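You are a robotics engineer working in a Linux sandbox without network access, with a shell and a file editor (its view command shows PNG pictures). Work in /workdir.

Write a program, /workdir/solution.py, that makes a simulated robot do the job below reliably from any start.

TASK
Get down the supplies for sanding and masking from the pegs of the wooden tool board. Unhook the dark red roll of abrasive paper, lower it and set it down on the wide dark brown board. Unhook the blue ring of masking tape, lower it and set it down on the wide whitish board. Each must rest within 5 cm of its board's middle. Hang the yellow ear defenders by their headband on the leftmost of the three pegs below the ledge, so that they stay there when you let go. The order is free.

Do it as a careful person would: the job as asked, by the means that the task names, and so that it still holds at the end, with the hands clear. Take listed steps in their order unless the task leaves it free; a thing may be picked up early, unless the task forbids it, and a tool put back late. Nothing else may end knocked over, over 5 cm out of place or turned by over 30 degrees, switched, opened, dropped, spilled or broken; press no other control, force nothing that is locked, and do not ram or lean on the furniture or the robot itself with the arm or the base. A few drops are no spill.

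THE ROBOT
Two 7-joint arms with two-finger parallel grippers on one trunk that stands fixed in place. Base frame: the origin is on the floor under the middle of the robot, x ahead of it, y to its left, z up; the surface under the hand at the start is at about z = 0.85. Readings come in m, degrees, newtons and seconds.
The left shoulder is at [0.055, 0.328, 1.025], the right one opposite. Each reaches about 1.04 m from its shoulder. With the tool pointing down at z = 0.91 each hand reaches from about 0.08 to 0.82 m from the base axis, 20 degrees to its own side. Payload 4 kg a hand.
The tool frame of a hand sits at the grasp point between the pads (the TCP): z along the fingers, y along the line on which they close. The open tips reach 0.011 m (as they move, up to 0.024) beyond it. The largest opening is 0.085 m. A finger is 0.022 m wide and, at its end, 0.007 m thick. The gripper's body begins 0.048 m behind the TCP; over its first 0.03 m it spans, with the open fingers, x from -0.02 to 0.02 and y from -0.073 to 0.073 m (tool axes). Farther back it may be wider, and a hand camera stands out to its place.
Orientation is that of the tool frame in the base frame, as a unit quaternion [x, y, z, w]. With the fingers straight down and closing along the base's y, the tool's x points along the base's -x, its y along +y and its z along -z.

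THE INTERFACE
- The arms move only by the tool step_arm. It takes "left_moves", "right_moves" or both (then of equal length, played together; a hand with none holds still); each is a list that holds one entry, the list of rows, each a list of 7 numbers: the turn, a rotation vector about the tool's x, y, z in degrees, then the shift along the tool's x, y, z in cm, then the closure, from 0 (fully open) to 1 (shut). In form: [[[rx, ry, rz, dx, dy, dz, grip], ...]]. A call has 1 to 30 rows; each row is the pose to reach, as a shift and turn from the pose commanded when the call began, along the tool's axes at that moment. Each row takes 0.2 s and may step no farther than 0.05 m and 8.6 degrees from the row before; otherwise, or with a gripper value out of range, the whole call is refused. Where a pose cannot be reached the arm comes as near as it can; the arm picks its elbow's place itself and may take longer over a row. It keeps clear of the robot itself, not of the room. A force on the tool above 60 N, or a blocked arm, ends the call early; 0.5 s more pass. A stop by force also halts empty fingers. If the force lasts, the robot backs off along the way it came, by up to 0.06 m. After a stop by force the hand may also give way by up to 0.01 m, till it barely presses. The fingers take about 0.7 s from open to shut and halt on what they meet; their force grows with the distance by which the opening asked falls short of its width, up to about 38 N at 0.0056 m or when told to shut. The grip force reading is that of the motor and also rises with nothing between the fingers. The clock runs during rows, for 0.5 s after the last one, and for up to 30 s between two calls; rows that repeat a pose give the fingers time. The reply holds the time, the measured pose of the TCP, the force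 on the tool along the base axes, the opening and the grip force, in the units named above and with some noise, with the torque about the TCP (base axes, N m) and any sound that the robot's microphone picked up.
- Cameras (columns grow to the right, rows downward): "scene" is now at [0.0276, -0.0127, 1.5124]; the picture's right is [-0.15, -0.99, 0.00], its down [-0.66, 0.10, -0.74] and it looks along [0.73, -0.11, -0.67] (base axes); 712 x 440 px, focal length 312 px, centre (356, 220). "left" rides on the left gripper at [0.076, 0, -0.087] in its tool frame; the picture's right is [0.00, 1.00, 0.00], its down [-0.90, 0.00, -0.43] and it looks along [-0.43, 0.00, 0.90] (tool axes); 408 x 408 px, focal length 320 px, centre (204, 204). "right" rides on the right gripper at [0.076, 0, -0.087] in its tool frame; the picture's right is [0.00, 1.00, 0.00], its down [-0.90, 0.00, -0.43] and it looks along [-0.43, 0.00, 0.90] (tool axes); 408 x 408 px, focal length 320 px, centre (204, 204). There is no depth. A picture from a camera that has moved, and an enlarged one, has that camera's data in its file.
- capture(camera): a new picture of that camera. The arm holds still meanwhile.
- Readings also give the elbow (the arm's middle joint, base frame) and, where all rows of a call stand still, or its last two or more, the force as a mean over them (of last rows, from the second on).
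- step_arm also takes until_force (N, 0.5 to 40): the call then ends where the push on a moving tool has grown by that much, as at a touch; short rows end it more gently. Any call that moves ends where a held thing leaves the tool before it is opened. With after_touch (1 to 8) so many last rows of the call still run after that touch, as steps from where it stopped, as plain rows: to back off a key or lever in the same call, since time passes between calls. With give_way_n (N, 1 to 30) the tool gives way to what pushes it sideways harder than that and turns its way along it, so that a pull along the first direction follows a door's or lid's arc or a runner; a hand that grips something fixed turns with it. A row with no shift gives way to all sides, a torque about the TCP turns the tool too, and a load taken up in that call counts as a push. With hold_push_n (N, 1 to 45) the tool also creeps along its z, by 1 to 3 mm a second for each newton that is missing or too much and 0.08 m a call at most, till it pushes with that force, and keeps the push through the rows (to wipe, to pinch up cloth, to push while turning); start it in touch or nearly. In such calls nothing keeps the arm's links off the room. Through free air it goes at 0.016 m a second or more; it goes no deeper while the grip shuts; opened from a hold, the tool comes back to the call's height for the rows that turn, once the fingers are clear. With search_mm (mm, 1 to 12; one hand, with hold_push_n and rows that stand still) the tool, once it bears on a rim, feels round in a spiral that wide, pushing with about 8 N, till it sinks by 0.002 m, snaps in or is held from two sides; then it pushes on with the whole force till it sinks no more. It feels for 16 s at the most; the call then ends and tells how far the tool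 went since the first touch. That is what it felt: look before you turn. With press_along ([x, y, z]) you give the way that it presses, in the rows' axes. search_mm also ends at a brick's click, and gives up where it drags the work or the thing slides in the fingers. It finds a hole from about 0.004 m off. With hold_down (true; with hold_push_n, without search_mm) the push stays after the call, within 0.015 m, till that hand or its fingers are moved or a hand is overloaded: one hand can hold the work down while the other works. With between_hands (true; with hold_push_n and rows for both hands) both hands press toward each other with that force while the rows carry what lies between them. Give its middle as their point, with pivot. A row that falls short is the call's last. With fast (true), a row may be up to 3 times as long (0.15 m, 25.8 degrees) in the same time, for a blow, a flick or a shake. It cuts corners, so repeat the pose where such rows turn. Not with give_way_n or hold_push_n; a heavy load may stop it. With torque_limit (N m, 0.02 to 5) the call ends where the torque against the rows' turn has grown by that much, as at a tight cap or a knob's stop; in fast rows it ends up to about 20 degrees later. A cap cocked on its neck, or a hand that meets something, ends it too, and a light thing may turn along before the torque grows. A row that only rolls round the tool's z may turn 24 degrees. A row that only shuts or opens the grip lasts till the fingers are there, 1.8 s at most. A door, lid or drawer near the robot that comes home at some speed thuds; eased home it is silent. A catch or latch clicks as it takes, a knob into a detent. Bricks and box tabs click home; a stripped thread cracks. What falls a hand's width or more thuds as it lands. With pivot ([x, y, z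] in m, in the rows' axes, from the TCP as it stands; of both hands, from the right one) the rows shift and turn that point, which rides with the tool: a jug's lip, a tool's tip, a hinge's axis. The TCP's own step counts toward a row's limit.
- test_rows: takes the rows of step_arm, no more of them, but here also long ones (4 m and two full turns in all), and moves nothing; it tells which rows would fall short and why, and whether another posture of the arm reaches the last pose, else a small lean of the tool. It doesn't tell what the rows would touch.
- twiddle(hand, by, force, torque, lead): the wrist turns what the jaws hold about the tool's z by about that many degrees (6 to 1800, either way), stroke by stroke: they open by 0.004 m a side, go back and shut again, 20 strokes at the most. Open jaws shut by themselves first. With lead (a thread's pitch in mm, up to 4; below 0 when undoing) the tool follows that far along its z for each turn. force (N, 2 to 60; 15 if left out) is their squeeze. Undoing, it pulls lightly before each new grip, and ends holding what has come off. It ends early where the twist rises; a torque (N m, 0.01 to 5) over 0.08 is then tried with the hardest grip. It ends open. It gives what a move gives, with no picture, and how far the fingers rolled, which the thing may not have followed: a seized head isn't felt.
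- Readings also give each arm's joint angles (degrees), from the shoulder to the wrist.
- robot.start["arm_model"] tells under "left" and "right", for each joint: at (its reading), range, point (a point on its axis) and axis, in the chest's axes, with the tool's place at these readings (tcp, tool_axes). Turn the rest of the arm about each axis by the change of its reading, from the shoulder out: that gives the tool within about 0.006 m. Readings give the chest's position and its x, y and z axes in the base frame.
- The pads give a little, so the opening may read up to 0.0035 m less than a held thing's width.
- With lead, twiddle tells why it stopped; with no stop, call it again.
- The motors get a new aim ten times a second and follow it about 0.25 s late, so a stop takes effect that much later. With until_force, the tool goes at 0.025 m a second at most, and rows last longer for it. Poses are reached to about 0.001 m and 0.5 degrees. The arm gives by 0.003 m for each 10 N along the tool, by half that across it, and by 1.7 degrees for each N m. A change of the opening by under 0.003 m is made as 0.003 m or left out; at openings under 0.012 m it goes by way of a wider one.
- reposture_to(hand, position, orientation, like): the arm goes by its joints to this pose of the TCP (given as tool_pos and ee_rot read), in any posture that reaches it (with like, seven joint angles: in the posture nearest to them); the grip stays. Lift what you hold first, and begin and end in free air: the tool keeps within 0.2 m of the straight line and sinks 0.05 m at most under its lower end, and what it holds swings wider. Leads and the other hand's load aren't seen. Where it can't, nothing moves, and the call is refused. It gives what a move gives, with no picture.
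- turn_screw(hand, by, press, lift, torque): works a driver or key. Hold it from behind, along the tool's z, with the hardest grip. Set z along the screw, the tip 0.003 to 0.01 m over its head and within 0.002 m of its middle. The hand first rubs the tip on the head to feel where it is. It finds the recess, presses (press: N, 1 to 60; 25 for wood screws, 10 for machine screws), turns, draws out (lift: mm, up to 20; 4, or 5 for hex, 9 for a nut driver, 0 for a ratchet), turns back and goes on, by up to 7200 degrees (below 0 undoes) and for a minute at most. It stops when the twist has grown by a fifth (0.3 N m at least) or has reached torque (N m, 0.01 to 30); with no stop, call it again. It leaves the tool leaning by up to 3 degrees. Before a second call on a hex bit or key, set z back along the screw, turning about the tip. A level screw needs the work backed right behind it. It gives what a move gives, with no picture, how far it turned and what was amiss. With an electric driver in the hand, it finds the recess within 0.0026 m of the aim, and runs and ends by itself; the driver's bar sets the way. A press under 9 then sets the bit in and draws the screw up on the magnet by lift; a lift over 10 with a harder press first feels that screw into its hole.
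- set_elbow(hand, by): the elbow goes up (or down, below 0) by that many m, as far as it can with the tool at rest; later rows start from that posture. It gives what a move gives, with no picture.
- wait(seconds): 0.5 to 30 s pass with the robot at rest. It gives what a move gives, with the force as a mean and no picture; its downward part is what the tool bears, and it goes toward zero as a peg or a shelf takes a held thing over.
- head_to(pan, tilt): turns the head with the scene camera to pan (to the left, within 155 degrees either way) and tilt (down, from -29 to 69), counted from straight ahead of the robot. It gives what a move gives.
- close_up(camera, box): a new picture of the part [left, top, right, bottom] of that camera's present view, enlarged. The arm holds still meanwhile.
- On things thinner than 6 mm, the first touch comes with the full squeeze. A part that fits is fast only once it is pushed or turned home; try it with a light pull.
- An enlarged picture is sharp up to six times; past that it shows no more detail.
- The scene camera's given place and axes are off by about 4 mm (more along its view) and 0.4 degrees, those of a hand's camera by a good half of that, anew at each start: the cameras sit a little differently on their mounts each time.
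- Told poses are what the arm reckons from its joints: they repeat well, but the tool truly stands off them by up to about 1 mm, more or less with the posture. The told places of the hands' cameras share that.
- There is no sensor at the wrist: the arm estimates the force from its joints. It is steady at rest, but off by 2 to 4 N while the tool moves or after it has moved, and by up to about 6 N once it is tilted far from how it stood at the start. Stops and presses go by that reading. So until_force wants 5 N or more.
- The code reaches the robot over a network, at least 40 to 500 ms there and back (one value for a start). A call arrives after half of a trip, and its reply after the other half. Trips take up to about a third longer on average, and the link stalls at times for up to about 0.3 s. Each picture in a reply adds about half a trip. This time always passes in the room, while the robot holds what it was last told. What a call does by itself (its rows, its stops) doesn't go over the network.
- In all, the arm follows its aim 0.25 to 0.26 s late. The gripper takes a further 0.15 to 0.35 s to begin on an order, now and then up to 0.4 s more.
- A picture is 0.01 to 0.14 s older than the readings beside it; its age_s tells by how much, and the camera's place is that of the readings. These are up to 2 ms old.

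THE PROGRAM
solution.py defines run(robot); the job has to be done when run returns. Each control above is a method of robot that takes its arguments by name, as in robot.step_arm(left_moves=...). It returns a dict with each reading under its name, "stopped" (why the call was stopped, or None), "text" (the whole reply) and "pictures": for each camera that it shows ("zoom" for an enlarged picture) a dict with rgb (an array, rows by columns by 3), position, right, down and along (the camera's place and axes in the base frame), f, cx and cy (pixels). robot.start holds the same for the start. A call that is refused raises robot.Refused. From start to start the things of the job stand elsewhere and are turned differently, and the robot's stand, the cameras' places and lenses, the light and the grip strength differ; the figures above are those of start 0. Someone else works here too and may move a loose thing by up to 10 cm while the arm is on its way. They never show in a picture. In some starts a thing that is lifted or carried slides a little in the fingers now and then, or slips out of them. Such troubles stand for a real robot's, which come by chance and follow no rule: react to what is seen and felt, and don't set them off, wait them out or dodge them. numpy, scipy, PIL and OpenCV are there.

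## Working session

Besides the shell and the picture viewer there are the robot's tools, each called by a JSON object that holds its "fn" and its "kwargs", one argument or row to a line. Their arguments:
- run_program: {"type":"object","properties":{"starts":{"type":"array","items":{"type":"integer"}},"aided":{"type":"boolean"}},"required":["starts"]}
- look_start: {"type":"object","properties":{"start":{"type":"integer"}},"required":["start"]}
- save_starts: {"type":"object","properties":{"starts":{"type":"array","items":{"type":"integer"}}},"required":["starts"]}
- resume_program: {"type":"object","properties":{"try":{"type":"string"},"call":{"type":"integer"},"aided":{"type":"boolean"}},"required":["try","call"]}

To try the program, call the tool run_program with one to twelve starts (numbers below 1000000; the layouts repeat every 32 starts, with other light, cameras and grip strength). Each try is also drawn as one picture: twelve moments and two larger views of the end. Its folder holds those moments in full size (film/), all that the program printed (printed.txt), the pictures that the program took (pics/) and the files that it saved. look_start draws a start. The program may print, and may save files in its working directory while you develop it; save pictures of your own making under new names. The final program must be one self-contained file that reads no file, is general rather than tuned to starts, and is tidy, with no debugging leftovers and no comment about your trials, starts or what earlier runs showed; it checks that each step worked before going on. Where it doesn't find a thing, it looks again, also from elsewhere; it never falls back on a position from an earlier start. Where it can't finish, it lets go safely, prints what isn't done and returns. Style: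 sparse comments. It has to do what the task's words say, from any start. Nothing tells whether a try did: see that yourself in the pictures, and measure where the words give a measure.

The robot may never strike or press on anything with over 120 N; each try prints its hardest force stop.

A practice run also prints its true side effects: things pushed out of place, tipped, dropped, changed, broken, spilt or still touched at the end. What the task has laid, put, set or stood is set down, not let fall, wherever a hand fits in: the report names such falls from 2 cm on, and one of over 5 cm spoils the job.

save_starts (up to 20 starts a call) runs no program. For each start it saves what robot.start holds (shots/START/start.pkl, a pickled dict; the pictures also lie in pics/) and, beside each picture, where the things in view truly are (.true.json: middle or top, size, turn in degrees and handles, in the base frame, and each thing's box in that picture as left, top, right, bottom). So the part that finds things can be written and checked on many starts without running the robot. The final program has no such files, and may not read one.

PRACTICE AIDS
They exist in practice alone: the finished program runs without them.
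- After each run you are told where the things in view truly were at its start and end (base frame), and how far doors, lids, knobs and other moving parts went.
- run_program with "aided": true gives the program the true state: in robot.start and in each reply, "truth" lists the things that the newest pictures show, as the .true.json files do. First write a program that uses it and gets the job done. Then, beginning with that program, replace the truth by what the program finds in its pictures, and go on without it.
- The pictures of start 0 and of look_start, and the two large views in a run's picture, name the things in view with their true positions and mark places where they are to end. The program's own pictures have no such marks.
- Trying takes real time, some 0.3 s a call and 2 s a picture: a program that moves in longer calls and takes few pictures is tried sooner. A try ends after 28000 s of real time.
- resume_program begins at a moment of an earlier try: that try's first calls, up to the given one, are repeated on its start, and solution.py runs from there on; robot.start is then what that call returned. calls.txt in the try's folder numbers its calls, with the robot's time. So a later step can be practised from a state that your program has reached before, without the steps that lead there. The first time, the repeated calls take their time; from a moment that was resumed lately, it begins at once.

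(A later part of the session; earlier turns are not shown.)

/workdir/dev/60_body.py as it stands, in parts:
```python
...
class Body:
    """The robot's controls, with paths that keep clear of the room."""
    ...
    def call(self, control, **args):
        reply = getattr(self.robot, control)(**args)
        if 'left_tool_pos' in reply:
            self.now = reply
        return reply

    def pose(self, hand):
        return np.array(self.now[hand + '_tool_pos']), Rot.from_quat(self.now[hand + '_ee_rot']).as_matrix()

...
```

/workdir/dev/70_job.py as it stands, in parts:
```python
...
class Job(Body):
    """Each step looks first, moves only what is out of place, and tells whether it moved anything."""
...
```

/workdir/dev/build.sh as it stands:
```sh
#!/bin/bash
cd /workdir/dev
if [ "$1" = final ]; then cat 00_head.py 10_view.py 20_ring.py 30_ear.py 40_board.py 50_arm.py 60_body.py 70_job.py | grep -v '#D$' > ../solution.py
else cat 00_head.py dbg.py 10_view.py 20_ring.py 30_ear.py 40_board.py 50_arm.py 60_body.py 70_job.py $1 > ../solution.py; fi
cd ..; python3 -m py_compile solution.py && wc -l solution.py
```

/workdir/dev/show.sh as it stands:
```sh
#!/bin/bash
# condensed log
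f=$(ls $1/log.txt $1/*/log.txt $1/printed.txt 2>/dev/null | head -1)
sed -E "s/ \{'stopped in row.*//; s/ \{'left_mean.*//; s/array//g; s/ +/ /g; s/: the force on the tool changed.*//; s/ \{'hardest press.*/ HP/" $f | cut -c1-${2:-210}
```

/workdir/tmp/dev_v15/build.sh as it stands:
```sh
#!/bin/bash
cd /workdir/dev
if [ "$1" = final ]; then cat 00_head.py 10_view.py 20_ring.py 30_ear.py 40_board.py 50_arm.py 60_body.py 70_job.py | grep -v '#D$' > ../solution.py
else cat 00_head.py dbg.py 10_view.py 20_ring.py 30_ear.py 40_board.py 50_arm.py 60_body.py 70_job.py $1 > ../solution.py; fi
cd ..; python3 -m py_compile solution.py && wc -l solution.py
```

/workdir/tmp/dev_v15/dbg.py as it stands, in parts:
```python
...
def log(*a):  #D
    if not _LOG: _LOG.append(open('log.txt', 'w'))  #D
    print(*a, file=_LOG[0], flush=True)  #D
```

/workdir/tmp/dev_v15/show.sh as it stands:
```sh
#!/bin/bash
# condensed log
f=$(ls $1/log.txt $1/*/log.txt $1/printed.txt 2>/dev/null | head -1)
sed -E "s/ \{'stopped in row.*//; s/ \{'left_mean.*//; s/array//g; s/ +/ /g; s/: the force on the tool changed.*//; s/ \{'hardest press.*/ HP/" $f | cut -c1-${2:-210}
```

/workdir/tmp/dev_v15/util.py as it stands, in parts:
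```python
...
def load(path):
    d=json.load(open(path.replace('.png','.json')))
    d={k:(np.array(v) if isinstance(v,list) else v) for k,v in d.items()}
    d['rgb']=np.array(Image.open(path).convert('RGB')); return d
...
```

```bash
cd /workdir; for s in 10 18 0 1 2 3 5 7 8 9; do echo "== $s: $(dev/show.sh runs/016_start$s 170 | grep -E '^held|TROUBLE|^aim|^on_peg' | sed -E 's/held \[[^]]*\] [0-9.]+ //; s/aim \([-0-9.]+, /aim (/' | tr '\n' ' ')"; done; dev/show.sh runs/016_start18 170 | sed -n '/^tip/,$p' | head -70
```

```text
== 10: [ 0.7145 -4.1466 1.371 ] 0.94 aim (4, -6, 0.026, 0.0307, 1.6) [0.6109 1.2833 1.6697] 0.95 aim (0, -6, 0.026, 0.0263, 2.2) [-2.7396 3.0483 -0.7544] 0.96 aim (2, -6, 0.026, 0.0234, 2.3) on_peg [0.0044 0.0048 0.0021] 0.97 6.06520673094858 on_peg [ 0.004 0.0053 -0.0027] 0.96 3.4009923641791953 
== 18: [-2.0691 -1.4459 1.6827] 0.99 aim (0, 0, 0.026, 0.0279, 1.5) [ 1.4276 8.4858 -1.3785] 0.99 aim (2, -6, 0.026, 0.02, 1.7) [-0.4211 3.1935 0.7767] 0.98 aim (2, -12, 0.026, 0.0164, 1.7) on_peg [-0.0166 0.0036 0.0033] 0.97 1.7869053990676873 on_peg [-0.0115 -0.0057 -0.004 ] 0.97 2.598833228867502 
== 0: [ 2.5119 18.7384 1.3154] 0.99 aim (8, -12, 0.0226, 0.0135, 3.0) [-0.8792 -1.1789 1.236 ] 0.98 aim (6, -12, 0.026, 0.0126, 3.1) [0.0062 0.2683 0.6856] 0.98 aim (6, -12, 0.026, 0.013, 3.2) on_peg [-0.0001 0.0046 0.0019] 0.97 3.737043753368869 on_peg [0.0038 0.0051 0.0019] 0.98 3.7075293966189276 
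== 1: [ 3.2733 13.216 0.8791] 0.98 aim (4, -6, 0.026, 0.0152, 0.5) [0.1939 4.1651 0.9235] 0.98 aim (6, -6, 0.026, 0.0116, 0.5) [-4.8111 0.8505 4.7356] 0.97 aim (4, -6, 0.026, 0.0067, 0.7) on_peg [0.0006 0.0063 0.0024] 0.96 4.862832306848228 on_peg [-0.0029 0.0068 0.0001] 0.97 4.107444546151291 
== 2: [ 5.9791 -2.7921 0.5656] 0.99 aim (0, 0, 0.026, 0.0302, 0.2) [-4.4801 3.9064 -2.4858] 0.99 aim (0, 0, 0.026, 0.0257, 0.5) [-0.6453 -0.1779 0.3027] 0.99 aim (2, 0, 0.026, 0.0277, 0.4) on_peg [0.0014 0.0004 0.0027] 0.96 3.546489822877265 on_peg [-0.0001 -0.0002 0.0092] 0.97 1.1539926225932582 
== 3: [ 4.4232 -2.3727 -3.3676] 0.99 aim (2, 6, 0.026, 0.0335, 1.3) [-3.048 2.891 0.1249] 0.99 aim (0, 6, 0.026, 0.0258, 1.4) [ 0.0382 -0.0287 -0.9855] 0.98 aim (0, 6, 0.026, 0.0263, 1.4) on_peg [ 0.0012 -0.0002 0.0031] 0.97 4.609649252216629 on_peg [-0.0018 -0.0028 0.002 ] 0.97 2.7802217593191685 
== 5: [ 4.6225 -6.512 -3.1098] 0.99 aim (0, 6, 0.026, 0.0321, 0.3) [-3.1067 5.6312 -0.2657] 0.99 aim (0, 6, 0.026, 0.0257, 0.7) [-0.5167 0.8654 -0.3674] 0.99 aim (0, 6, 0.026, 0.025, 0.8) on_peg [ 0.0002 -0.001 0.003 ] 0.96 4.775920116674095 on_peg [ 0.0008 -0.0034 0.0041] 0.98 3.989890852164392 
== 7: [-1.5379 -1.875 2.6695] 0.98 aim (2, -6, 0.026, 0.0297, 0.6) [ 0.6757 3.0567 -0.6582] 0.99 aim (0, 0, 0.026, 0.025, 1.1) [ 0.0122 0.2113 -0.0038] 0.99 aim (0, 0, 0.026, 0.025, 1.1) on_peg [-0.0002 0.0007 0.0023] 0.96 4.997984660178545 on_peg [-0.0024 -0.0011 0.0031] 0.98 3.074266326440317 
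== 8: [ 3.2889 -2.5559 -4.0927] 0.99 aim (2, 6, 0.026, 0.0321, 1.1) [-0.773 2.9282 0.0144] 0.99 aim (0, 0, 0.026, 0.0278, 1.6) [-0.7525 0.0398 0.9856] 0.99 aim (0, 0, 0.026, 0.026, 1.6) on_peg [ 0.0007 -0.0024 0.0036] 0.96 5.330419103161222 on_peg [ 0.0019 -0.0028 0.0054] 0.98 1.7260826449855073 
== 9: [ 3.2486 -4.2772 -0.9765] 1.0 aim (2, 0, 0.026, 0.0326, 0.3) [-2.1687 4.7636 1.239 ] 0.99 aim (0, -6, 0.026, 0.0256, 0.4) [-0.3719 0.1442 -0.4074] 0.99 aim (0, -6, 0.026, 0.0252, 0.5) on_peg [ 0.0037 -0.0028 0.0027] 0.97 4.493242194253935 on_peg [ 0.007 -0.003 -0.0127] 0.97 2.9132408670768197 
tip [0.92 0. 1.2301] 0.24092719 was [ 0.925 -0.002 1.2241]
play left 3 [ 0.7551 -0.0575 1.2037] at [ 0.7552 -0.0571 1.2046] F [-2.3, 1.6, -2.2] w 0.0852 t 166.3 
go left [ 0.3221 -0.1153 1.0305] q [ 61. 33. -8. 65. 13. 88. 108.] got [ 60. 34. -10. 64. 14. 88. 107.] t 174.3 None
track [ 0.3414 -0.035 0.876 ] [-0.5927 -0.7845 -0.1822] [-0.1099 -0.1454 0.9833] 0.96
grip left 0.03 0.0296 0.1 [-0.5, 0.1, 0.9] None
play left 4 [ 0.334 -0.1002 0.9617] at [ 0.3342 -0.1004 0.9611] F [0.4, 1.0, 2.3] w 0.0296 t 178.8 
track [0.3768 0.0483 0.876 ] [-0.881 -0.4366 -0.1822] [-0.1633 -0.0809 0.9833] 0.92
play left 4 [ 0.3264 -0.1104 1.0305] at [ 0.3258 -0.1104 1.0302] F [-1.1, 0.2, 0.0] w 0.0296 t 181.1 
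plan 3.95 left [0.3895 0.9104 0.1396] [ 0.1633 0.0809 -0.9833]
play left 7 [ 0.3297 -0.0123 1.0305] at [ 0.3291 -0.0118 1.0315] F [0.4, -0.9, 0.6] w 0.0296 t 183.5 
track [0.3736 0.0495 0.876 ] [-0.5401 -0.8216 -0.1822] [-0.1001 -0.1523 0.9833] 0.9
plan 4.25 left [-0.1233 0.9825 0.1396] [ 0.1001 0.1523 -0.9833]
go left [ 0.3636 -0.0266 1.0305] q [ 50. 26. -10. 77. 14. 82. 112.] got [ 49. 26. -11. 77. 14. 82. 112.] t 186.4 None
track [0.3738 0.0491 0.876 ] [-0.5403 -0.8215 -0.1822] [-0.1001 -0.1523 0.9833] 0.96
grip left 0.03 0.0296 0.1 [-0.6, -0.2, 2.3] None
play left 4 [ 0.3707 -0.0164 0.9617] at [ 0.3706 -0.0157 0.9623] F [-0.7, 0.3, 1.8] w 0.0296 t 190.2 
track [0.3736 0.0491 0.876 ] [-0.5451 -0.8183 -0.1822] [-0.101 -0.1517 0.9833] 0.97
play left 3 [ 0.3742 -0.0103 0.9223] at [ 0.3742 -0.0096 0.9215] F [-1.2, 0.2, 3.7] w 0.0296 t 192.3 
track [0.3742 0.0482 0.876 ] [-0.5308 -0.8277 -0.1822] [-0.0984 -0.1534 0.9833] 0.94
play left 2 [ 0.3762 -0.0106 0.9184] at [ 0.3764 -0.011 0.9186] F [-1.5, 0.3, 2.6] w 0.0296 t 194.2 
play left 10 [ 0.3797 -0.0051 0.883 ] at [ 0.38 -0.0056 0.883 ] F [0.1, 0.6, 2.0] w 0.0296 t 197.1 
grip left 0 0.0112 24.9 [0.0, 0.9, 1.6] None
play left 12 [ 0.46 -0.0054 1.0132] at [ 0.4599 -0.0058 1.0135] F [-2.4, -0.7, -1.6] w 0.0112 t 202.3 
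held [-0.0018 0.0525 0.0155] 0.005 [-2.0691 -1.4459 1.6827] 0.99
aim (-8.5014916912348, 0, 0, 0.026, 0.0279, 1.5)
play left 16 [ 0.5257 -0.1994 1.1618] at [ 0.5238 -0.2001 1.1622] F [-1.9, 0.4, -2.8] w 0.0112 t 207.1 
sweep q [ 39. 24. -8. 72. -11. 38. 119.] got [ 34. 25. -17. 72. -3. 38. 114.]
play left 29 [0.759 0.0334 1.2692] at [0.7579 0.0349 1.268 ] F [-3.9, 0.2, -4.1] w 0.0112 t 213.7 
sweep q [ 31. 28. -9. 81. -72. -43. 117.] got [ 55. 29. 28. 82. -80. -29. 110.]
held [-0.0011 0.0524 0.0194] 0.0115 [ 1.4276 8.4858 -1.3785] 0.99
aim (-7.9725014804723076, 2, -6, 0.026, 0.02, 1.7)
play left 5 [0.8549 0.0332 1.2579] at [0.8554 0.0339 1.258 ] F [-3.9, 1.2, -3.6] w 0.0112 t 216.4 
held [-0.0033 0.0524 0.0186] 0.0052 [-0.4211 3.1935 0.7767] 0.98
aim (-7.212126483986393, 2, -12, 0.026, 0.0164, 1.7)
play left 2 [0.874 0.0328 1.2573] at [0.8738 0.0318 1.2569] F [-3.5, 1.1, -3.0] w 0.0112 t 218.3 
play left 16 [0.9364 0.0328 1.2485] at [0.9365 0.0337 1.2473] F [-3.6, 1.8, -4.0] w 0.0112 t 222.6 
play left 2 [0.9335 0.0337 1.2477] at [0.9337 0.0334 1.2485] F [-1.9, 1.8, -4.3] w 0.0112 t 223.9 
play left 10 [0.9335 0.0337 1.2117] at [0.9323 0.0342 1.226 ] F [-2.3, 2.7, -0.8] w 0.0112 t 226.7 stopped in row 9 (left hand)
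grip left 0.029199999999999997 0.0296 0.0 [-3.2, 2.6, -0.7] None
play left 8 [0.8737 0.0339 1.2344] at [0.8734 0.0334 1.2341] F [-1.8, 1.7, -1.4] w 0.0296 t 231.2 
go left [0.76 0. 1.1701] q [ 35. 38. -8. 89. -53. -55. 44.] got [ 35. 38. -8. 88. -53. -55. 44.] t 237.5 None
grip left 0.085 0.0852 0.1 [-2.2, 2.2, -2.0] None
on_peg [-0.0166 0.0036 0.0033] 0.97 1.7869053990676873
go left [0.4557 0.1969 1.1391] q [ 13. -3. 4. 99. -16. 61. 30.] got [ 15. -4. 6. 100. -16. 61. 30.] t 247.5 None
go left [0.27 0.4451 1.18 ] q [-11. -10. 13. 91. 2. 99. 25.] got [-11. -10. 14. 91. 3. 99. 25.] t 250.5 None
board whitish board (0.9492572, ([ 0.41 , -0.236, 0.87 ]), ([-0.9986, 0.0523, 0. ]))
ring masking tape 0.96 [ 0.4158 -0.2347 0.8785] [-0.0069 0.0105 0.9999]
board dark brown board (0.9138272, ([ 0.382, -0.416, 0.872]), ([-0.9945, 0.1045, 0. ]))
ring abrasive roll 0.92 [ 0.3813 -0.4208 0.8922] [-0.0034 0.0042 1. ]
on_peg [-0.0115 -0.0057 -0.004 ] 0.97 2.598833228867502
```

View /workdir/runs/016_start18/film.png

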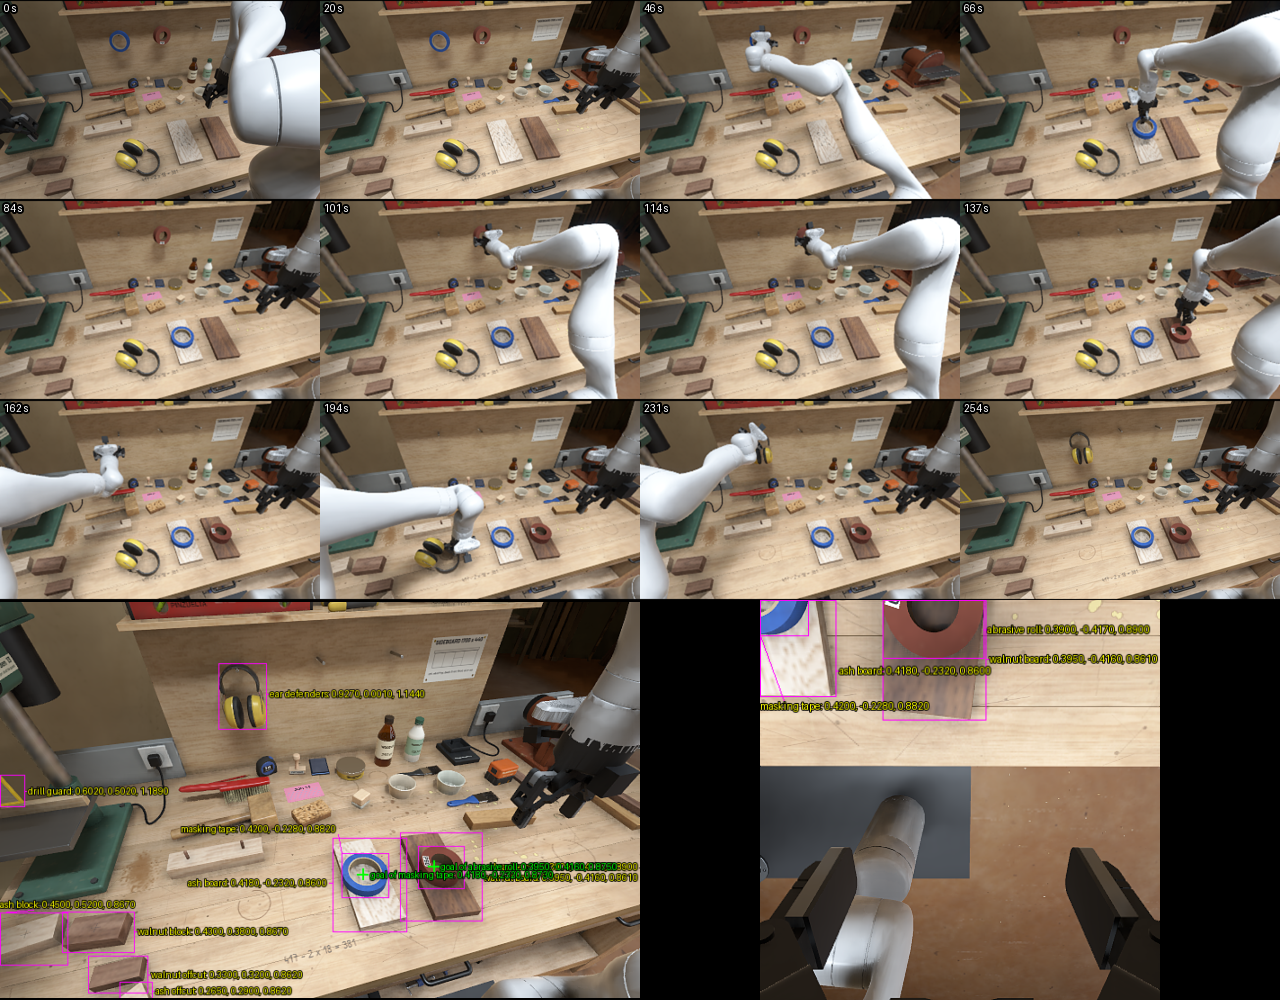

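```bash
cd /workdir; cat > dev/exp4.py <<'EOF'


# test harness: lets go of the load once, part way through a carry
_play, _sweep, _carry = Body.play, Body.sweep, Job.carry
_S = {'n': 0, 'last': None, 'arm': False, 'done': False}
def carry(self, hand, cargo):
    if cargo is not _S['last']:
        _S['last'] = cargo; _S['n'] += 1
    _carry(self, hand, cargo)
def sweep(self, hand, *a):
    _S['arm'] = self.load[hand] is not None and _S['n'] in _S['which'] and not _S.get(_S['n'])
    try: _sweep(self, hand, *a)
    finally: _S['arm'] = False
def play(self, hand, path, touch=None):
    if _S['arm']:
        _S['arm'] = False; _S[_S['n']] = True
        k = max(1, int(len(path) * _S['rng'].random()))
        _play(self, hand, path[:k])
        log('INJECT drop at', self.pose(hand)[0])
        self.call('step_arm', **{hand + '_moves': [[[0] * 6 + [0.4]] * 4]})
        self.call('step_arm', **{hand + '_moves': [[[0] * 6 + [1.0]] * 4]})
        return _play(self, hand, path[k:k + 2] or path[-1:])
    return _play(self, hand, path, touch)
Body.play, Body.sweep, Job.carry = play, sweep, carry
_run = run
def run(robot):
    _S['rng'] = np.random.default_rng(int(np.asarray(robot.start['pictures']['scene']['rgb']).sum()))
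    _S['which'] = (1, 3)
    _run(robot)
EOF
dev/build.sh exp4.py
```

```text
1371 solution.py
```

{"fn": "run_program", "kwargs": {
  "starts": [32,33,36,42,44,45]
}}

```text
start 32: the program ran to its end; ended at 297 s after 150 calls; force stops 0; side effects: masking tape was dropped, not set down; masking tape was let fall 9 cm into its place; picture: runs/017_start32/film.png
truly, at the start (base frame, m): abrasive roll middle [0.92, -0.25, 1.207], turned -78.0 degrees; walnut board middle [0.491, -0.449, 0.861], turned 93.0 degrees; masking tape middle [0.922, 0.0, 1.194], turned -103.0 degrees; ash board middle [0.521, -0.177, 0.86], turned -86.0 degrees; ear defenders middle [0.316, 0.128, 0.891], turned -11.0 degrees; left peg top [0.96, 0.0, 1.229], turned -90.0 degrees; walnut offcut middle [0.33, 0.32, 0.862], turned -90.0 degrees; walnut block middle [0.43, 0.38, 0.867], turned -96.0 degrees; drill guard middle [0.602, 0.502, 1.189], turned to 0.0 degrees (shut 0.0, open 100.0); ash offcut middle [0.265, 0.29, 0.862], turned -60.0 degrees; drill chuck middle [0.65, 0.5, 1.192], turned to 0.0 degrees (shut 0.0, open 360.0); ash block middle [0.45, 0.52, 0.867], turned -82.0 degrees; left dowel middle [0.57, 0.2, 0.898], slid to 0.0 (shut 0.0, open 0.014); drill quill middle [0.65, 0.5, 1.284], slid to -0.0 (shut 0.0, open 0.06); dowelled rail middle [0.57, 0.13, 0.87], turned -90.0 degrees; drill feed lever middle [0.674, 0.422, 1.376], turned to -0.0 degrees (shut 0.0, open 100.0)
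truly, at the end (base frame, m): abrasive roll middle [0.494, -0.451, 0.89], turned -98.0 degrees; walnut board middle [0.491, -0.449, 0.861], turned 93.0 degrees; masking tape middle [0.523, -0.178, 0.882], turned -125.0 degrees; ash board middle [0.521, -0.177, 0.86], turned -86.0 degrees; ear defenders middle [0.941, 0.0, 1.144], turned -96.0 degrees; left peg top [0.96, 0.0, 1.229], turned -90.0 degrees; drill guard middle [0.602, 0.502, 1.189], turned to 0.0 degrees (shut 0.0, open 100.0); walnut offcut middle [0.33, 0.32, 0.862], turned -90.0 degrees; drill stop button middle [0.584, 0.484, 1.325], slid to -0.0 (shut 0.0, open 0.004); ash offcut middle [0.265, 0.29, 0.862], turned -60.0 degrees; walnut block middle [0.43, 0.38, 0.867], turned -96.0 degrees; ash block middle [0.45, 0.52, 0.867], turned -82.0 degrees; drill chuck middle [0.65, 0.5, 1.192], turned to 0.0 degrees (shut 0.0, open 360.0); drill quill middle [0.65, 0.5, 1.284], slid to -0.0 (shut 0.0, open 0.06); drill feed lever middle [0.674, 0.422, 1.376], turned to -0.0 degrees (shut 0.0, open 100.0)
truly, parts that move: drill guard turns from 0 (shut) to 100 (open) degrees: 0 at the start, 0 to 0 on the way, 0 at the end; drill chuck turns from 0 (shut) to 360 (open) degrees: 0 at the start, 0 to 0 on the way, 0 at the end; left dowel slides from 0 (shut) to 14 (open) mm: 0 at the start, 0 to 0 on the way, 0 at the end; drill quill slides from 0 (shut) to 60 (open) mm: -0 at the start, -0 to -0 on the way, -0 at the end; drill feed lever turns from 0 (shut) to 100 (open) degrees: -0 at the start, -0 to -0 on the way, -0 at the end; middle bench drawer slides from 0 (shut) to 360 (open) mm: 0 at the start, 0 to 0 on the way, 0 at the end; drill stop button slides from 0 (shut) to 4 (open) mm: -0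 at the start, -0 to -0 on the way, -0 at the end; right dowel slides from 0 (shut) to 14 (open) mm: 0 at the start, 0 to 0 on the way, 0 at the end
masking tape onto the whitish board: it slipped out of the fingers
abrasive roll onto the dark brown board: it slipped out of the fingers
All done.

start 33: the program ran to its end; ended at 257 s after 137 calls; force stops 0; side effects: none; picture: runs/017_start33/film.png
truly, at the start (base frame, m): abrasive roll middle [0.92, -0.05, 1.207], turned -78.0 degrees; walnut board middle [0.409, -0.167, 0.861], turned -48.0 degrees; masking tape middle [0.922, 0.2, 1.194], turned -103.0 degrees; ash board middle [0.404, 0.073, 0.86], turned -173.0 degrees; ear defenders middle [0.322, 0.284, 0.891], turned 148.0 degrees; left peg top [0.96, 0.2, 1.229], turned -90.0 degrees; left dowel middle [0.57, 0.4, 0.898], slid to 0.0 (shut 0.0, open 0.014); right dowel middle [0.57, 0.26, 0.898], slid to 0.0 (shut 0.0, open 0.014); dowelled rail middle [0.57, 0.33, 0.87], turned -90.0 degrees; ash offcut middle [0.265, 0.49, 0.862], turned -60.0 degrees; walnut offcut middle [0.33, 0.52, 0.862], turned -90.0 degrees; oak rail middle [0.52, -0.5, 0.865], turned -97.0 degrees; walnut block middle [0.43, 0.58, 0.867], turned -96.0 degrees; glue brush middle [0.62, -0.48, 0.857], turned -90.0 degrees; wooden mallet middle [0.7, 0.31, 0.88], turned -87.0 degrees; glue pot middle [0.7, -0.44, 0.873], turned -90.0 degrees
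truly, at the end (base frame, m): abrasive roll middle [0.41, -0.166, 0.89], turned -58.0 degrees; walnut board middle [0.409, -0.167, 0.861], turned -48.0 degrees; masking tape middle [0.4, 0.074, 0.882], turned -161.0 degrees; ash board middle [0.404, 0.073, 0.86], turned -173.0 degrees; ear defenders middle [0.935, 0.2, 1.145], turned -97.0 degrees; left peg top [0.96, 0.2, 1.229], turned -90.0 degrees; ash offcut middle [0.265, 0.49, 0.862], turned -60.0 degrees; walnut offcut middle [0.33, 0.52, 0.862], turned -90.0 degrees; walnut block middle [0.43, 0.58, 0.867], turned -96.0 degrees; oak rail middle [0.52, -0.5, 0.865], turned -97.0 degrees; left dowel middle [0.571, 0.4, 0.898], slid to 0.0 (shut 0.0, open 0.014); drill guard middle [0.602, 0.702, 1.189], turned to 0.0 degrees (shut 0.0, open 100.0); dowelled rail middle [0.571, 0.33, 0.87], turned -90.0 degrees
truly, parts that move: left dowel slides from 0 (shut) to 14 (open) mm: 0 at the start, 0 to 0 on the way, 0 at the end; right dowel slides from 0 (shut) to 14 (open) mm: 0 at the start, 0 to 0 on the way, 0 at the end; drill guard turns from 0 (shut) to 100 (open) degrees: 0 at the start, 0 to 0 on the way, 0 at the end; left bench drawer slides from 0 (shut) to 360 (open) mm: 0 at the start, 0 to 0 on the way, 0 at the end
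ear defenders onto the leftmost peg: it slipped out of the fingers
All done.

start 36: the program ran to its end; ended at 316 s after 148 calls; force stops 0; side effects: hand brush tipped; hand brush was pushed out of place; abrasive roll was dropped, not set down; abrasive roll was let fall 11 cm into its place; picture: runs/017_start36/film.png
truly, at the start (base frame, m): abrasive roll middle [0.92, -0.35, 1.207], turned -78.0 degrees; walnut board middle [0.458, -0.545, 0.861], turned -166.0 degrees; masking tape middle [0.922, -0.1, 1.194], turned -103.0 degrees; ash board middle [0.55, -0.27, 0.86], turned -96.0 degrees; ear defenders middle [0.325, -0.124, 0.891], turned 124.0 degrees; left peg top [0.96, -0.1, 1.229], turned -90.0 degrees; walnut block middle [0.43, 0.28, 0.867], turned -96.0 degrees; ash block middle [0.45, 0.42, 0.867], turned -82.0 degrees; walnut offcut middle [0.33, 0.22, 0.862], turned -90.0 degrees; ash offcut middle [0.265, 0.19, 0.862], turned -60.0 degrees; left dowel middle [0.57, 0.1, 0.898], slid to 0.0 (shut 0.0, open 0.014); sanding block middle [0.68, -0.25, 0.865], turned -73.0 degrees; right dowel middle [0.57, -0.04, 0.898], slid to 0.0 (shut 0.0, open 0.014); felt polishing block middle [0.7, -0.42, 0.871], turned -57.0 degrees; dowelled rail middle [0.57, 0.03, 0.87], turned -90.0 degrees
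truly, at the end (base frame, m): abrasive roll middle [0.464, -0.548, 0.89], turned 140.0 degrees; walnut board middle [0.458, -0.545, 0.861], turned -166.0 degrees; masking tape middle [0.542, -0.27, 0.882], turned -151.0 degrees; ash board middle [0.55, -0.27, 0.86], turned -96.0 degrees; ear defenders middle [0.948, -0.098, 1.142], turned -94.0 degrees; left peg top [0.96, -0.1, 1.229], turned -90.0 degrees; ash block middle [0.45, 0.42, 0.867], turned -82.0 degrees; walnut block middle [0.43, 0.28, 0.867], turned -96.0 degrees; walnut offcut middle [0.33, 0.22, 0.862], turned -90.0 degrees; ash offcut middle [0.265, 0.19, 0.862], turned -60.0 degrees
truly, parts that move: left dowel slides from 0 (shut) to 14 (open) mm: 0 at the start, 0 to 0 on the way, 0 at the end; right dowel slides from 0 (shut) to 14 (open) mm: 0 at the start, 0 to 0 on the way, 0 at the end; middle bench drawer slides from 0 (shut) to 360 (open) mm: 0 at the start, 0 to 0 on the way, 0 at the end; left bench drawer slides from 0 (shut) to 360 (open) mm: 0 at the start, 0 to 0 on the way, 0 at the end
masking tape onto the whitish board: it slipped out of the fingers
abrasive roll onto the dark brown board: it slipped out of the fingers
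All done.

start 42: the program ran to its end; ended at 308 s after 131 calls; force stops 0; side effects: none; picture: runs/017_start42/film.png
truly, at the start (base frame, m): abrasive roll middle [0.97, -0.1, 1.207], turned -78.0 degrees; walnut board middle [0.478, -0.264, 0.861], turned -178.0 degrees; masking tape middle [0.972, 0.15, 1.194], turned -103.0 degrees; ash board middle [0.598, -0.035, 0.86], turned 88.0 degrees; ear defenders middle [0.373, 0.115, 0.891], turned 104.0 degrees; left peg top [1.01, 0.15, 1.229], turned -90.0 degrees; ash offcut middle [0.315, 0.44, 0.862], turned -60.0 degrees; walnut offcut middle [0.38, 0.47, 0.862], turned -90.0 degrees; left dowel middle [0.62, 0.35, 0.898], slid to 0.0 (shut 0.0, open 0.014); walnut block middle [0.48, 0.53, 0.867], turned -96.0 degrees; right dowel middle [0.62, 0.21, 0.898], slid to 0.0 (shut 0.0, open 0.014); dowelled rail middle [0.62, 0.28, 0.87], turned -90.0 degrees; oak rail middle [0.57, -0.55, 0.865], turned -97.0 degrees; drill guard middle [0.652, 0.652, 1.189], turned to 0.0 degrees (shut 0.0, open 100.0); ash block middle [0.5, 0.67, 0.867], turned -82.0 degrees; left bench drawer middle [0.479, 0.365, 0.695], slid to 0.0 (shut 0.0, open 0.36)
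truly, at the end (base frame, m): abrasive roll middle [0.48, -0.262, 0.89], turned -11.0 degrees; walnut board middle [0.478, -0.264, 0.861], turned -178.0 degrees; masking tape middle [0.604, -0.035, 0.882], turned -109.0 degrees; ash board middle [0.603, -0.038, 0.86], turned 86.0 degrees; ear defenders middle [0.99, 0.151, 1.143], turned -95.0 degrees; left peg top [1.01, 0.15, 1.229], turned -90.0 degrees; ash offcut middle [0.315, 0.44, 0.862], turned -60.0 degrees; walnut offcut middle [0.38, 0.47, 0.862], turned -90.0 degrees; walnut block middle [0.48, 0.53, 0.867], turned -96.0 degrees; drill guard middle [0.652, 0.652, 1.189], turned to 0.0 degrees (shut 0.0, open 100.0); drill stop button middle [0.634, 0.634, 1.325], slid to -0.0 (shut 0.0, open 0.004); oak rail middle [0.57, -0.55, 0.865], turned -97.0 degrees; ash block middle [0.5, 0.67, 0.867], turned -82.0 degrees; drill start button middle [0.634, 0.666, 1.325], slid to -0.0 (shut 0.0, open 0.004)
truly, parts that move: left dowel slides from 0 (shut) to 14 (open) mm: 0 at the start, 0 to 0 on the way, 0 at the end; right dowel slides from 0 (shut) to 14 (open) mm: 0 at the start, 0 to 0 on the way, 0 at the end; drill guard turns from 0 (shut) to 100 (open) degrees: 0 at the start, 0 to 0 on the way, 0 at the end; left bench drawer slides from 0 (shut) to 360 (open) mm: 0 at the start, 0 to 0 on the way, 0 at the end; drill stop button slides from 0 (shut) to 4 (open) mm: -0 at the start, -0 to -0 on the way, -0 at the end; drill start button slides from 0 (shut) to 4 (open) mm: -0 at the start, -0 to -0 on the way, -0 at the end; drill chuck turns from 0 (shut) to 360 (open) degrees: 0 at the start, 0 to 0 on the way, 0 at the end; drill feed lever turns from 0 (shut) to 100 (open) degrees: -0 at the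 start, -0 to -0 on the way, -0 at the end
ear defenders onto the leftmost peg: it slipped out of the fingers
All done.

start 44: the program ran to its end; ended at 244 s after 123 calls; force stops 0; side effects: none; picture: runs/017_start44/film.png
truly, at the start (base frame, m): abrasive roll middle [0.97, 0.0, 1.207], turned -78.0 degrees; walnut board middle [0.417, -0.225, 0.861], turned 19.0 degrees; masking tape middle [0.972, 0.25, 1.194], turned -103.0 degrees; ash board middle [0.519, 0.05, 0.86], turned 168.0 degrees; ear defenders middle [0.443, 0.294, 0.891], turned -99.0 degrees; left peg top [1.01, 0.25, 1.229], turned -90.0 degrees; right dowel middle [0.62, 0.31, 0.898], slid to 0.0 (shut 0.0, open 0.014); ash offcut middle [0.315, 0.54, 0.862], turned -60.0 degrees; oak rail middle [0.57, -0.45, 0.865], turned -97.0 degrees; walnut offcut middle [0.38, 0.57, 0.862], turned -90.0 degrees; left dowel middle [0.62, 0.45, 0.898], slid to 0.0 (shut 0.0, open 0.014); dowelled rail middle [0.62, 0.38, 0.87], turned -90.0 degrees; walnut block middle [0.48, 0.63, 0.867], turned -96.0 degrees; glue brush middle [0.67, -0.43, 0.857], turned -90.0 degrees
truly, at the end (base frame, m): abrasive roll middle [0.413, -0.222, 0.89], turned 25.0 degrees; walnut board middle [0.417, -0.225, 0.861], turned 19.0 degrees; masking tape middle [0.516, 0.05, 0.882], turned 123.0 degrees; ash board middle [0.519, 0.05, 0.86], turned 168.0 degrees; ear defenders middle [0.979, 0.25, 1.144], turned -87.0 degrees; left peg top [1.01, 0.25, 1.229], turned -90.0 degrees; ash offcut middle [0.315, 0.54, 0.862], turned -60.0 degrees; walnut offcut middle [0.38, 0.57, 0.862], turned -90.0 degrees; walnut block middle [0.48, 0.63, 0.867], turned -96.0 degrees; oak rail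 middle [0.57, -0.45, 0.865], turned -97.0 degrees
truly, parts that move: right dowel slides from 0 (shut) to 14 (open) mm: 0 at the start, 0 to 0 on the way, 0 at the end; left dowel slides from 0 (shut) to 14 (open) mm: 0 at the start, 0 to 0 on the way, 0 at the end; middle bench drawer slides from 0 (shut) to 360 (open) mm: 0 at the start, 0 to 0 on the way, 0 at the end; drill feed lever turns from 0 (shut) to 100 (open) degrees: -0 at the start, -0 to -0 on the way, -0 at the end; left bench drawer slides from 0 (shut) to 360 (open) mm: 0 at the start, 0 to 0 on the way, 0 at the end; drill guard turns from 0 (shut) to 100 (open) degrees: 0 at the start, 0 to 0 on the way, 0 at the end
masking tape onto the whitish board: it slipped out of the fingers
All done.

start 45: the program ran to its end; ended at 583 s after 277 calls; force stops 0; side effects: none; picture: runs/017_start45/film.png
truly, at the start (base frame, m): abrasive roll middle [0.92, -0.05, 1.207], turned -78.0 degrees; walnut board middle [0.331, -0.304, 0.861], turned 70.0 degrees; masking tape middle [0.922, 0.2, 1.194], turned -103.0 degrees; ash board middle [0.538, 0.062, 0.86], turned -96.0 degrees; ear defenders middle [0.308, 0.21, 0.891], turned -179.0 degrees; left peg top [0.96, 0.2, 1.229], turned -90.0 degrees; left dowel middle [0.57, 0.4, 0.898], slid to 0.0 (shut 0.0, open 0.014); right dowel middle [0.57, 0.26, 0.898], slid to 0.0 (shut 0.0, open 0.014); dowelled rail middle [0.57, 0.33, 0.87], turned -90.0 degrees; ash offcut middle [0.265, 0.49, 0.862], turned -60.0 degrees; walnut offcut middle [0.33, 0.52, 0.862], turned -90.0 degrees; oak rail middle [0.52, -0.5, 0.865], turned -97.0 degrees; walnut block middle [0.43, 0.58, 0.867], turned -96.0 degrees; glue brush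 middle [0.62, -0.48, 0.857], turned -90.0 degrees; wooden mallet middle [0.7, 0.31, 0.88], turned -87.0 degrees; glue pot middle [0.7, -0.44, 0.873], turned -90.0 degrees
truly, at the end (base frame, m): abrasive roll middle [0.333, -0.305, 0.89], turned -123.0 degrees; walnut board middle [0.331, -0.304, 0.861], turned 70.0 degrees; masking tape middle [0.521, 0.051, 0.882], turned -78.0 degrees; ash board middle [0.538, 0.062, 0.86], turned -96.0 degrees; ear defenders middle [0.499, 0.177, 0.907], turned -159.0 degrees; left peg top [0.96, 0.2, 1.229], turned -90.0 degrees; ash offcut middle [0.265, 0.49, 0.862], turned -60.0 degrees; walnut offcut middle [0.33, 0.52, 0.862], turned -90.0 degrees; walnut block middle [0.43, 0.58, 0.867], turned -96.0 degrees; oak rail middle [0.52, -0.5, 0.865], turned -97.0 degrees; left dowel middle [0.572, 0.401, 0.898], slid to 0.0 (shut 0.0, open 0.014); drill guard middle [0.602, 0.702, 1.189], turned to 0.0 degrees (shut 0.0, open 100.0); dowelled rail middle [0.575, 0.332, 0.87], turned -87.0 degrees
truly, parts that move: left dowel slides from 0 (shut) to 14 (open) mm: 0 at the start, 0 to 0 on the way, 0 at the end; right dowel slides from 0 (shut) to 14 (open) mm: 0 at the start, 0 to 0 on the way, 0 at the end; drill guard turns from 0 (shut) to 100 (open) degrees: 0 at the start, 0 to 0 on the way, 0 at the end; drill chuck turns from 0 (shut) to 360 (open) degrees: 0 at the start, 0 to 0 on the way, 0 at the end; middle bench drawer slides from 0 (shut) to 360 (open) mm: 0 at the start, 0 to 0 on the way, 0 at the end; left bench drawer slides from 0 (shut) to 360 (open) mm: 0 at the start, 0 to 0 on the way, 0 at the end
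ear defenders onto the leftmost peg: it slipped out of the fingers
ear defenders onto the leftmost peg: it does not keep still
ear defenders onto the leftmost peg: something is in the way of the fingers
ear defenders onto the leftmost peg: something is in the way of the fingers
ear defenders onto the leftmost peg: something is in the way of the fingers
ear defenders onto the leftmost peg: something is in the way of the fingers
ear defenders onto the leftmost peg: something is in the way of the fingers
Not done: ear defenders onto the leftmost peg
```

```bash
cd /workdir; dev/show.sh runs/017_start45 190 | sed -n '/INJECT/,$p' | grep -v '^board\|^follow\|^ring\|^go\|^sweep' | sed -n '1,12p;40,130p'; ls runs/017_start45/pics/*.png | xargs -n1 basename | tr '\n' ' '
```

```text
INJECT drop at [0.7499 0.0856 1.1684]
play left 2 [0.7323 0.0466 1.149 ] at [0.7332 0.0471 1.1493] F [-0.7, -1.6, -0.1] w 0.02 t 55.7 
play left 17 [0.5345 0.0135 1.0283] at [0.5342 0.0129 1.0288] F [0.2, -1.5, 0.2] w 0.02 t 60.0 
play left 6 [0.5314 0.0164 0.9677] at [0.5315 0.0158 0.967 ] F [-1.5, 0.4, -1.9] w 0.02 t 63.6 
play left 3 [0.5373 0.017 0.9188] at [0.537 0.0169 0.9193] F [0.1, -0.1, -0.6] w 0.02 t 65.9 
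play left 10 [0.5373 0.017 0.8808] at [0.5374 0.0168 0.8965] F [-1.0, 0.1, 0.1] w 0.02 t 68.5 stopped in row 9 (left hand)
grip left 0.038 0.038 0.1 [-0.4, -0.1, -0.5] None
play left 8 [0.5177 0.0195 0.9531] at [0.5168 0.0199 0.953 ] F [-1.0, 0.2, -0.9] w 0.038 t 73.3 
play left 5 [0.4858 0.064 1.0305] at [0.4859 0.0639 1.0304] F [-2.0, 0.3, 0.6] w 0.038 t 75.2 
grip left 0.085 0.0847 0.0 [-2.2, 0.1, 0.6] None
plan 0.6 right [ 0.198 -0.9801 -0.015 ] [ 0.9773 0.1986 -0.0739]
grip right 0.047050055679356356 0.0473 0.0 [1.4, 2.2, -1.7] None
track [0.3075 0.1763 0.876 ] [ 0.0058 -0.9832 -0.1822] [ 0.0011 -0.1822 0.9833] 0.99
play left 2 [0.2744 0.1277 0.9184] at [0.2741 0.1281 0.918 ] F [0.1, -1.1, -2.0] w 0.0304 t 173.0 
play left 9 [0.2743 0.1343 0.883 ] at [0.2748 0.1344 0.8831] F [0.6, 0.2, -2.6] w 0.0304 t 175.7 
grip left 0 0.0104 24.2 [0.1, 0.1, -1.8] None
play left 12 [0.3548 0.1341 1.0132] at [0.354 0.1343 1.0137] F [0.0, -0.8, -3.3] w 0.0107 t 180.9 
held [ 0.0009 -0.0518 0.0047] 0.0232 [ 5.1991 13.9137 3.134 ] 0.99
aim (-9.19130681051244, 2, 0, 0.026, 0.0137, 0.6)
play left 4 [0.3845 0.1196 1.0126] at [0.3849 0.1197 1.0125] F [-0.8, 0.4, -4.7] w 0.0107 t 183.3 
INJECT drop at [0.3849 0.1197 1.0125]
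play left 2 [0.4175 0.1058 1.0149] at [0.4175 0.1057 1.0146] F [-0.7, 1.0, -3.1] w 0.0 t 189.3 
TROUBLE at t 189.3 ear defenders onto the leftmost peg it slipped out of the fingers
grip left 0.085 0.0853 0.0 [-0.2, 0.9, -2.1] None
defenders [0.5399 0.1397 0.876 ] [ 0.6537 -0.7345 -0.1822] [ 0.1212 -0.1361 0.9833] 0.89 [65.2139 63.1273] 193.55499191138057
plan 2.66 left [ 0.0206 -0.99 -0.1396] [-0.1212 0.1361 -0.9833]
grip left 0.085 0.0847 0.1 [-0.1, -0.2, -1.9] None
play left 6 [0.8048 0.1449 1.2066] at [0.8057 0.1454 1.207 ] F [-4.2, -3.6, -1.2] w 0.0847 t 212.1 
tip [0.9248 0.1999 1.2266] 0.21542376 was [0.9248 0.1999 1.2266]
play left 3 [0.7557 0.1454 1.207 ] at [0.7553 0.1456 1.2068] F [-5.1, -4.3, -1.8] w 0.0847 t 214.2 
track [0.5116 0.1409 0.876 ] [ 0.4846 -0.8555 -0.1822] [ 0.0898 -0.1586 0.9833] 0.82
plan 3.22 left [-0.1881 -0.9722 -0.1396] [-0.0898 0.1586 -0.9833]
play left 3 [0.5166 0.0643 1.0305] at [0.5161 0.0645 1.0309] F [-0.9, -1.4, -2.5] w 0.0847 t 224.9 
track [0.519 0.1398 0.876 ] [ 0.5393 -0.8222 -0.1822] [ 0.0999 -0.1524 0.9833] 0.91
grip left 0.03 0.0299 0.1 [-0.9, -1.6, -2.2] None
play left 4 [0.522 0.0743 0.9617] at [0.5221 0.0743 0.9614] F [0.4, -0.2, -1.6] w 0.0299 t 229.5 
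track [0.5158 0.1427 0.876 ] [ 0.5407 -0.8212 -0.1822] [ 0.1002 -0.1522 0.9833] 0.98
play left 3 [0.5149 0.0833 0.9223] at [0.5145 0.0832 0.9226] F [-1.2, -1.5, -2.2] w 0.0299 t 231.6 
track [0.5005 0.146 0.876 ] [ 0.366 -0.9126 -0.1822] [ 0.0678 -0.1691 0.9833] 0.88
play left 6 [0.5259 0.0666 1.0305] at [0.5262 0.066 1.0305] F [0.1, -1.9, -2.9] w 0.0299 t 234.4 
plan 3.08 left [-0.3162 -0.9384 -0.1396] [-0.0678 0.1691 -0.9833]
play left 3 [0.4952 0.0694 1.0305] at [0.4954 0.0701 1.0303] F [-0.8, 1.5, -1.8] w 0.0299 t 235.9 
track [0.5205 0.1387 0.876 ] [ 0.5529 -0.8131 -0.1822] [ 0.1025 -0.1507 0.9833] 0.87
plan 3.75 left [-0.108 -0.9843 -0.1396] [-0.1025 0.1507 -0.9833]
play left 4 [0.5318 0.0627 1.0305] at [0.5315 0.0627 1.03 ] F [-0.1, 0.2, -1.0] w 0.0299 t 238.2 
track [0.5128 0.1427 0.876 ] [ 0.5129 -0.8389 -0.1822] [ 0.0951 -0.1555 0.9833] 0.89
grip left 0.03 0.0299 0.1 [0.0, 0.4, -0.7] None
play left 4 [0.5137 0.0772 0.9617] at [0.5143 0.077 0.9626] F [-1.2, -0.1, -1.7] w 0.0299 t 242.0 
track [0.5155 0.1425 0.876 ] [ 0.5437 -0.8193 -0.1822] [ 0.1008 -0.1518 0.9833] 0.97
play left 3 [0.5148 0.0832 0.9223] at [0.5154 0.0839 0.9213] F [0.3, -0.5, -1.9] w 0.0299 t 244.1 
track [0.4994 0.1459 0.876 ] [ 0.3592 -0.9153 -0.1822] [ 0.0666 -0.1696 0.9833] 0.84
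play left 6 [0.5259 0.0665 1.0305] at [0.5251 0.0665 1.0306] F [0.0, -0.1, -2.3] w 0.0299 t 246.9 
plan 3.02 left [-0.3232 -0.936 -0.1396] [-0.0666 0.1696 -0.9833]
play left 4 [0.4936 0.0693 1.0305] at [0.4934 0.0685 1.0315] F [-0.6, -0.3, -3.4] w 0.0299 t 248.6 
track [0.5207 0.1386 0.876 ] [ 0.5551 -0.8116 -0.1822] [ 0.1029 -0.1504 0.9833] 0.88
plan 3.73 left [-0.1054 -0.9846 -0.1396] [-0.1029 0.1504 -0.9833]
play left 4 [0.5321 0.0627 1.0305] at [0.5326 0.0624 1.0295] F [-0.9, -0.5, -3.0] w 0.0299 t 250.9 
track [0.5137 0.1431 0.876 ] [ 0.5336 -0.8259 -0.1822] [ 0.0989 -0.1531 0.9833] 0.9
grip left 0.03 0.0299 0.0 [-0.8, -0.4, -2.8] None
TROUBLE at t 253.0 ear defenders onto the leftmost peg it does not keep still
grip left 0.085 0.0853 0.1 [-1.1, -0.6, -2.9] None
defenders [0.5358 0.1408 0.876 ] [ 0.6459 -0.7414 -0.1822] [ 0.1197 -0.1374 0.9833] 0.9 [64.9744 65.664 ] 195.61283410983106
plan 2.52 left [ 0.0101 -0.9902 -0.1396] [-0.1197 0.1374 -0.9833]
grip left 0.085 0.0853 0.1 [1.6, -0.3, -1.2] None
play left 6 [0.8048 0.1449 1.2066] at [0.8053 0.1453 1.2062] F [-3.9, -4.0, -2.0] w 0.0853 t 276.0 
tip [0.9238 0.1999 1.2266] 0.22375587 was [0.9248 0.1999 1.2266]
play left 3 [0.7553 0.1453 1.2062] at [0.7545 0.1448 1.2061] F [-5.8, -3.0, -0.4] w 0.0853 t 278.0 
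track [0.5088 0.1422 0.876 ] [ 0.4771 -0.8597 -0.1822] [ 0.0884 -0.1593 0.9833] 0.83
plan 3.04 left [-0.1965 -0.9705 -0.1396] [-0.0884 0.1593 -0.9833]
play left 4 [0.5132 0.0656 1.0305] at [0.5135 0.0652 1.0302] F [-0.4, -1.5, -2.4] w 0.0853 t 288.8 
track [0.5157 0.1424 0.876 ] [ 0.537 -0.8236 -0.1822] [ 0.0995 -0.1527 0.9833] 0.93
grip left 0.03 0.0299 0.0 [-0.7, -1.1, -2.4] None
play left 4 [0.5185 0.0769 0.9617] at [0.5184 0.077 0.9618] F [-0.1, -0.3, -1.0] w 0.0299 t 293.2 
track [0.5144 0.1433 0.876 ] [ 0.5355 -0.8246 -0.1822] [ 0.0992 -0.1528 0.9833] 0.97
play left 3 [0.5131 0.0839 0.9223] at [0.5127 0.0842 0.9221] F [-1.2, 0.6, -1.3] w 0.0299 t 295.4 
track [0.5037 0.1449 0.876 ] [ 0.4037 -0.8966 -0.1822] [ 0.0748 -0.1662 0.9833] 0.91
play left 3 [0.4931 0.0871 0.9184] at [0.4939 0.0861 0.9214] F [0.1, 0.0, 2.6] w 0.0299 t 297.5 
play left 10 [0.4904 0.0931 0.883 ] at [0.4933 0.0858 0.9214] F [-0.5, 1.3, 1.2] w 0.0299 t 299.0 stopped in row 3 (left hand)
play left 10 [0.4904 0.0931 0.883 ] at [0.4937 0.0857 0.9216] F [-0.5, 0.6, 1.9] w 0.0299 t 300.4 stopped in row 3 (left hand)
TROUBLE at t 300.4 ear defenders onto the leftmost peg something is in the way of the fingers
play left 5 [0.4969 0.0792 0.9609] at [0.4968 0.0788 0.9607] F [-2.0, -1.4, -2.6] w 0.0299 t 302.3 
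play left 5 [0.4968 0.0788 1.0191] at [0.4967 0.0794 1.0189] F [-0.6, -0.8, -1.6] w 0.0299 t 304.2 
grip left 0.085 0.0853 0.1 [0.0, -0.9, -1.7] None
defenders [0.5339 0.14 0.876 ] [ 0.6296 -0.7553 -0.1822] [ 0.1167 -0.14 0.9833] 0.87 [64.6659 61.1378] 190.4695140222696
plan 2.53 left [-0.0115 -0.9901 -0.1396] [-0.1167 0.14 -0.9833]
grip left 0.085 0.0853 0.0 [1.4, -0.1, -0.8] None
play left 6 [0.8038 0.1449 1.2066] at [0.8041 0.1454 1.207 ] F [-4.4, -3.5, -0.7] w 0.0853 t 326.7 
tip [0.9238 0.1999 1.2266] 0.22019333 was [0.9238 0.1999 1.2266]
play left 3 [0.7541 0.1454 1.207 ] at [0.7535 0.1441 1.207 ] F [-5.2, -3.6, -0.6] w 0.0853 t 328.8 
track [0.5198 0.1361 0.876 ] [ 0.5379 -0.8231 -0.1822] [ 0.0997 -0.1525 0.9833] 0.74
defenders [0.5026 0.1419 0.876 ] [ 0.4124 -0.8926 -0.1822] [ 0.0764 -0.1654 0.9833] 0.81 [35.0268 24.3972] 94.45077636567893
plan 3.4 left [-0.8995 0.4141 0.1396] [-0.0764 0.1654 -0.9833]
track [0.5186 0.1417 0.876 ] [ 0.5221 -0.8332 -0.1822] [ 0.0968 -0.1544 0.9833] 0.89
plan 4.15 left [-0.9446 0.2969 0.1396] [-0.0968 0.1544 -0.9833]
play left 2 [0.5836 0.1008 1.0305] at [0.5832 0.1006 1.0301] F [-1.1, -0.6, -1.8] w 0.0853 t 347.3 
track [0.5146 0.1432 0.876 ] [ 0.4883 -0.8534 -0.1822] [ 0.0905 -0.1582 0.9833] 0.95
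grip left 0.03 0.0299 0.0 [-1.0, -0.5, -2.0] None
play left 4 [0.5716 0.1108 0.9617] at [0.5714 0.1111 0.9619] F [-0.6, -1.2, -2.3] w 0.0299 t 351.9 
track [0.513 0.1487 0.876 ] [ 0.5079 -0.8419 -0.1822] [ 0.0941 -0.156 0.9833] 0.93
play left 3 [0.567 0.1239 0.9223] at [0.5673 0.124 0.9214] F [0.2, -0.3, -3.2] w 0.0299 t 354.0 
track [0.514 0.1577 0.876 ] [ 0.6058 -0.7745 -0.1822] [ 0.1123 -0.1435 0.9833] 0.96
play left 2 [0.5701 0.1402 0.9184] at [0.57 0.1402 0.9191] F [-1.4, 0.3, -2.7] w 0.0299 t 355.9 
play left 10 [0.5661 0.1453 0.883 ] at [0.5683 0.1429 0.897 ] F [-0.7, 0.1, -1.9] w 0.0299 t 358.7 stopped in row 9 (left hand)
000_left.png 000_right.png 000_scene.png 005_scene.png 006_zoom.png 007_zoom.png 008_zoom.png 009_zoom.png 013_left.png 017_left.png 019_left.png 036_left.png 038_left.png 047_left.png 050_scene.png 051_zoom.png 054_right.png 057_right.png 060_right.png 071_right.png 073_right.png 082_right.png 084_scene.png 085_zoom.png 089_left.png 091_left.png 095_left.png 098_left.png 100_left.png 106_left.png 116_scene.png 117_zoom.png 121_left.png 123_left.png 127_left.png 129_left.png 132_left.png 134_left.png 138_left.png 140_left.png 143_left.png 145_left.png 149_left.png 151_left.png 157_scene.png 158_zoom.png 161_left.png 163_left.png 167_left.png 169_left.png 173_left.png 175_left.png 185_scene.png 186_zoom.png 189_left.png 191_left.png 195_left.png 197_left.png 199_left.png 202_left.png 204_left.png 214_scene.png 215_zoom.png 218_left.png 220_left.png 224_left.png 226_left.png 229_left.png 231_left.png 235_left.png 237_left.png 239_left.png 242_left.png 244_left.png 254_scene.png 255_zoom.png 258_left.png 260_left.png 264_left.png 267_left.png 269_left.png 272_left.png 274_left.png 277_left.png 279_left.png 289_scene.png 290_zoom.png 293_left.png 295_left.png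 298_left.png 300_left.png 304_left.png 306_left.png 315_scene.png 316_zoom.png 317_zoom.png 
```

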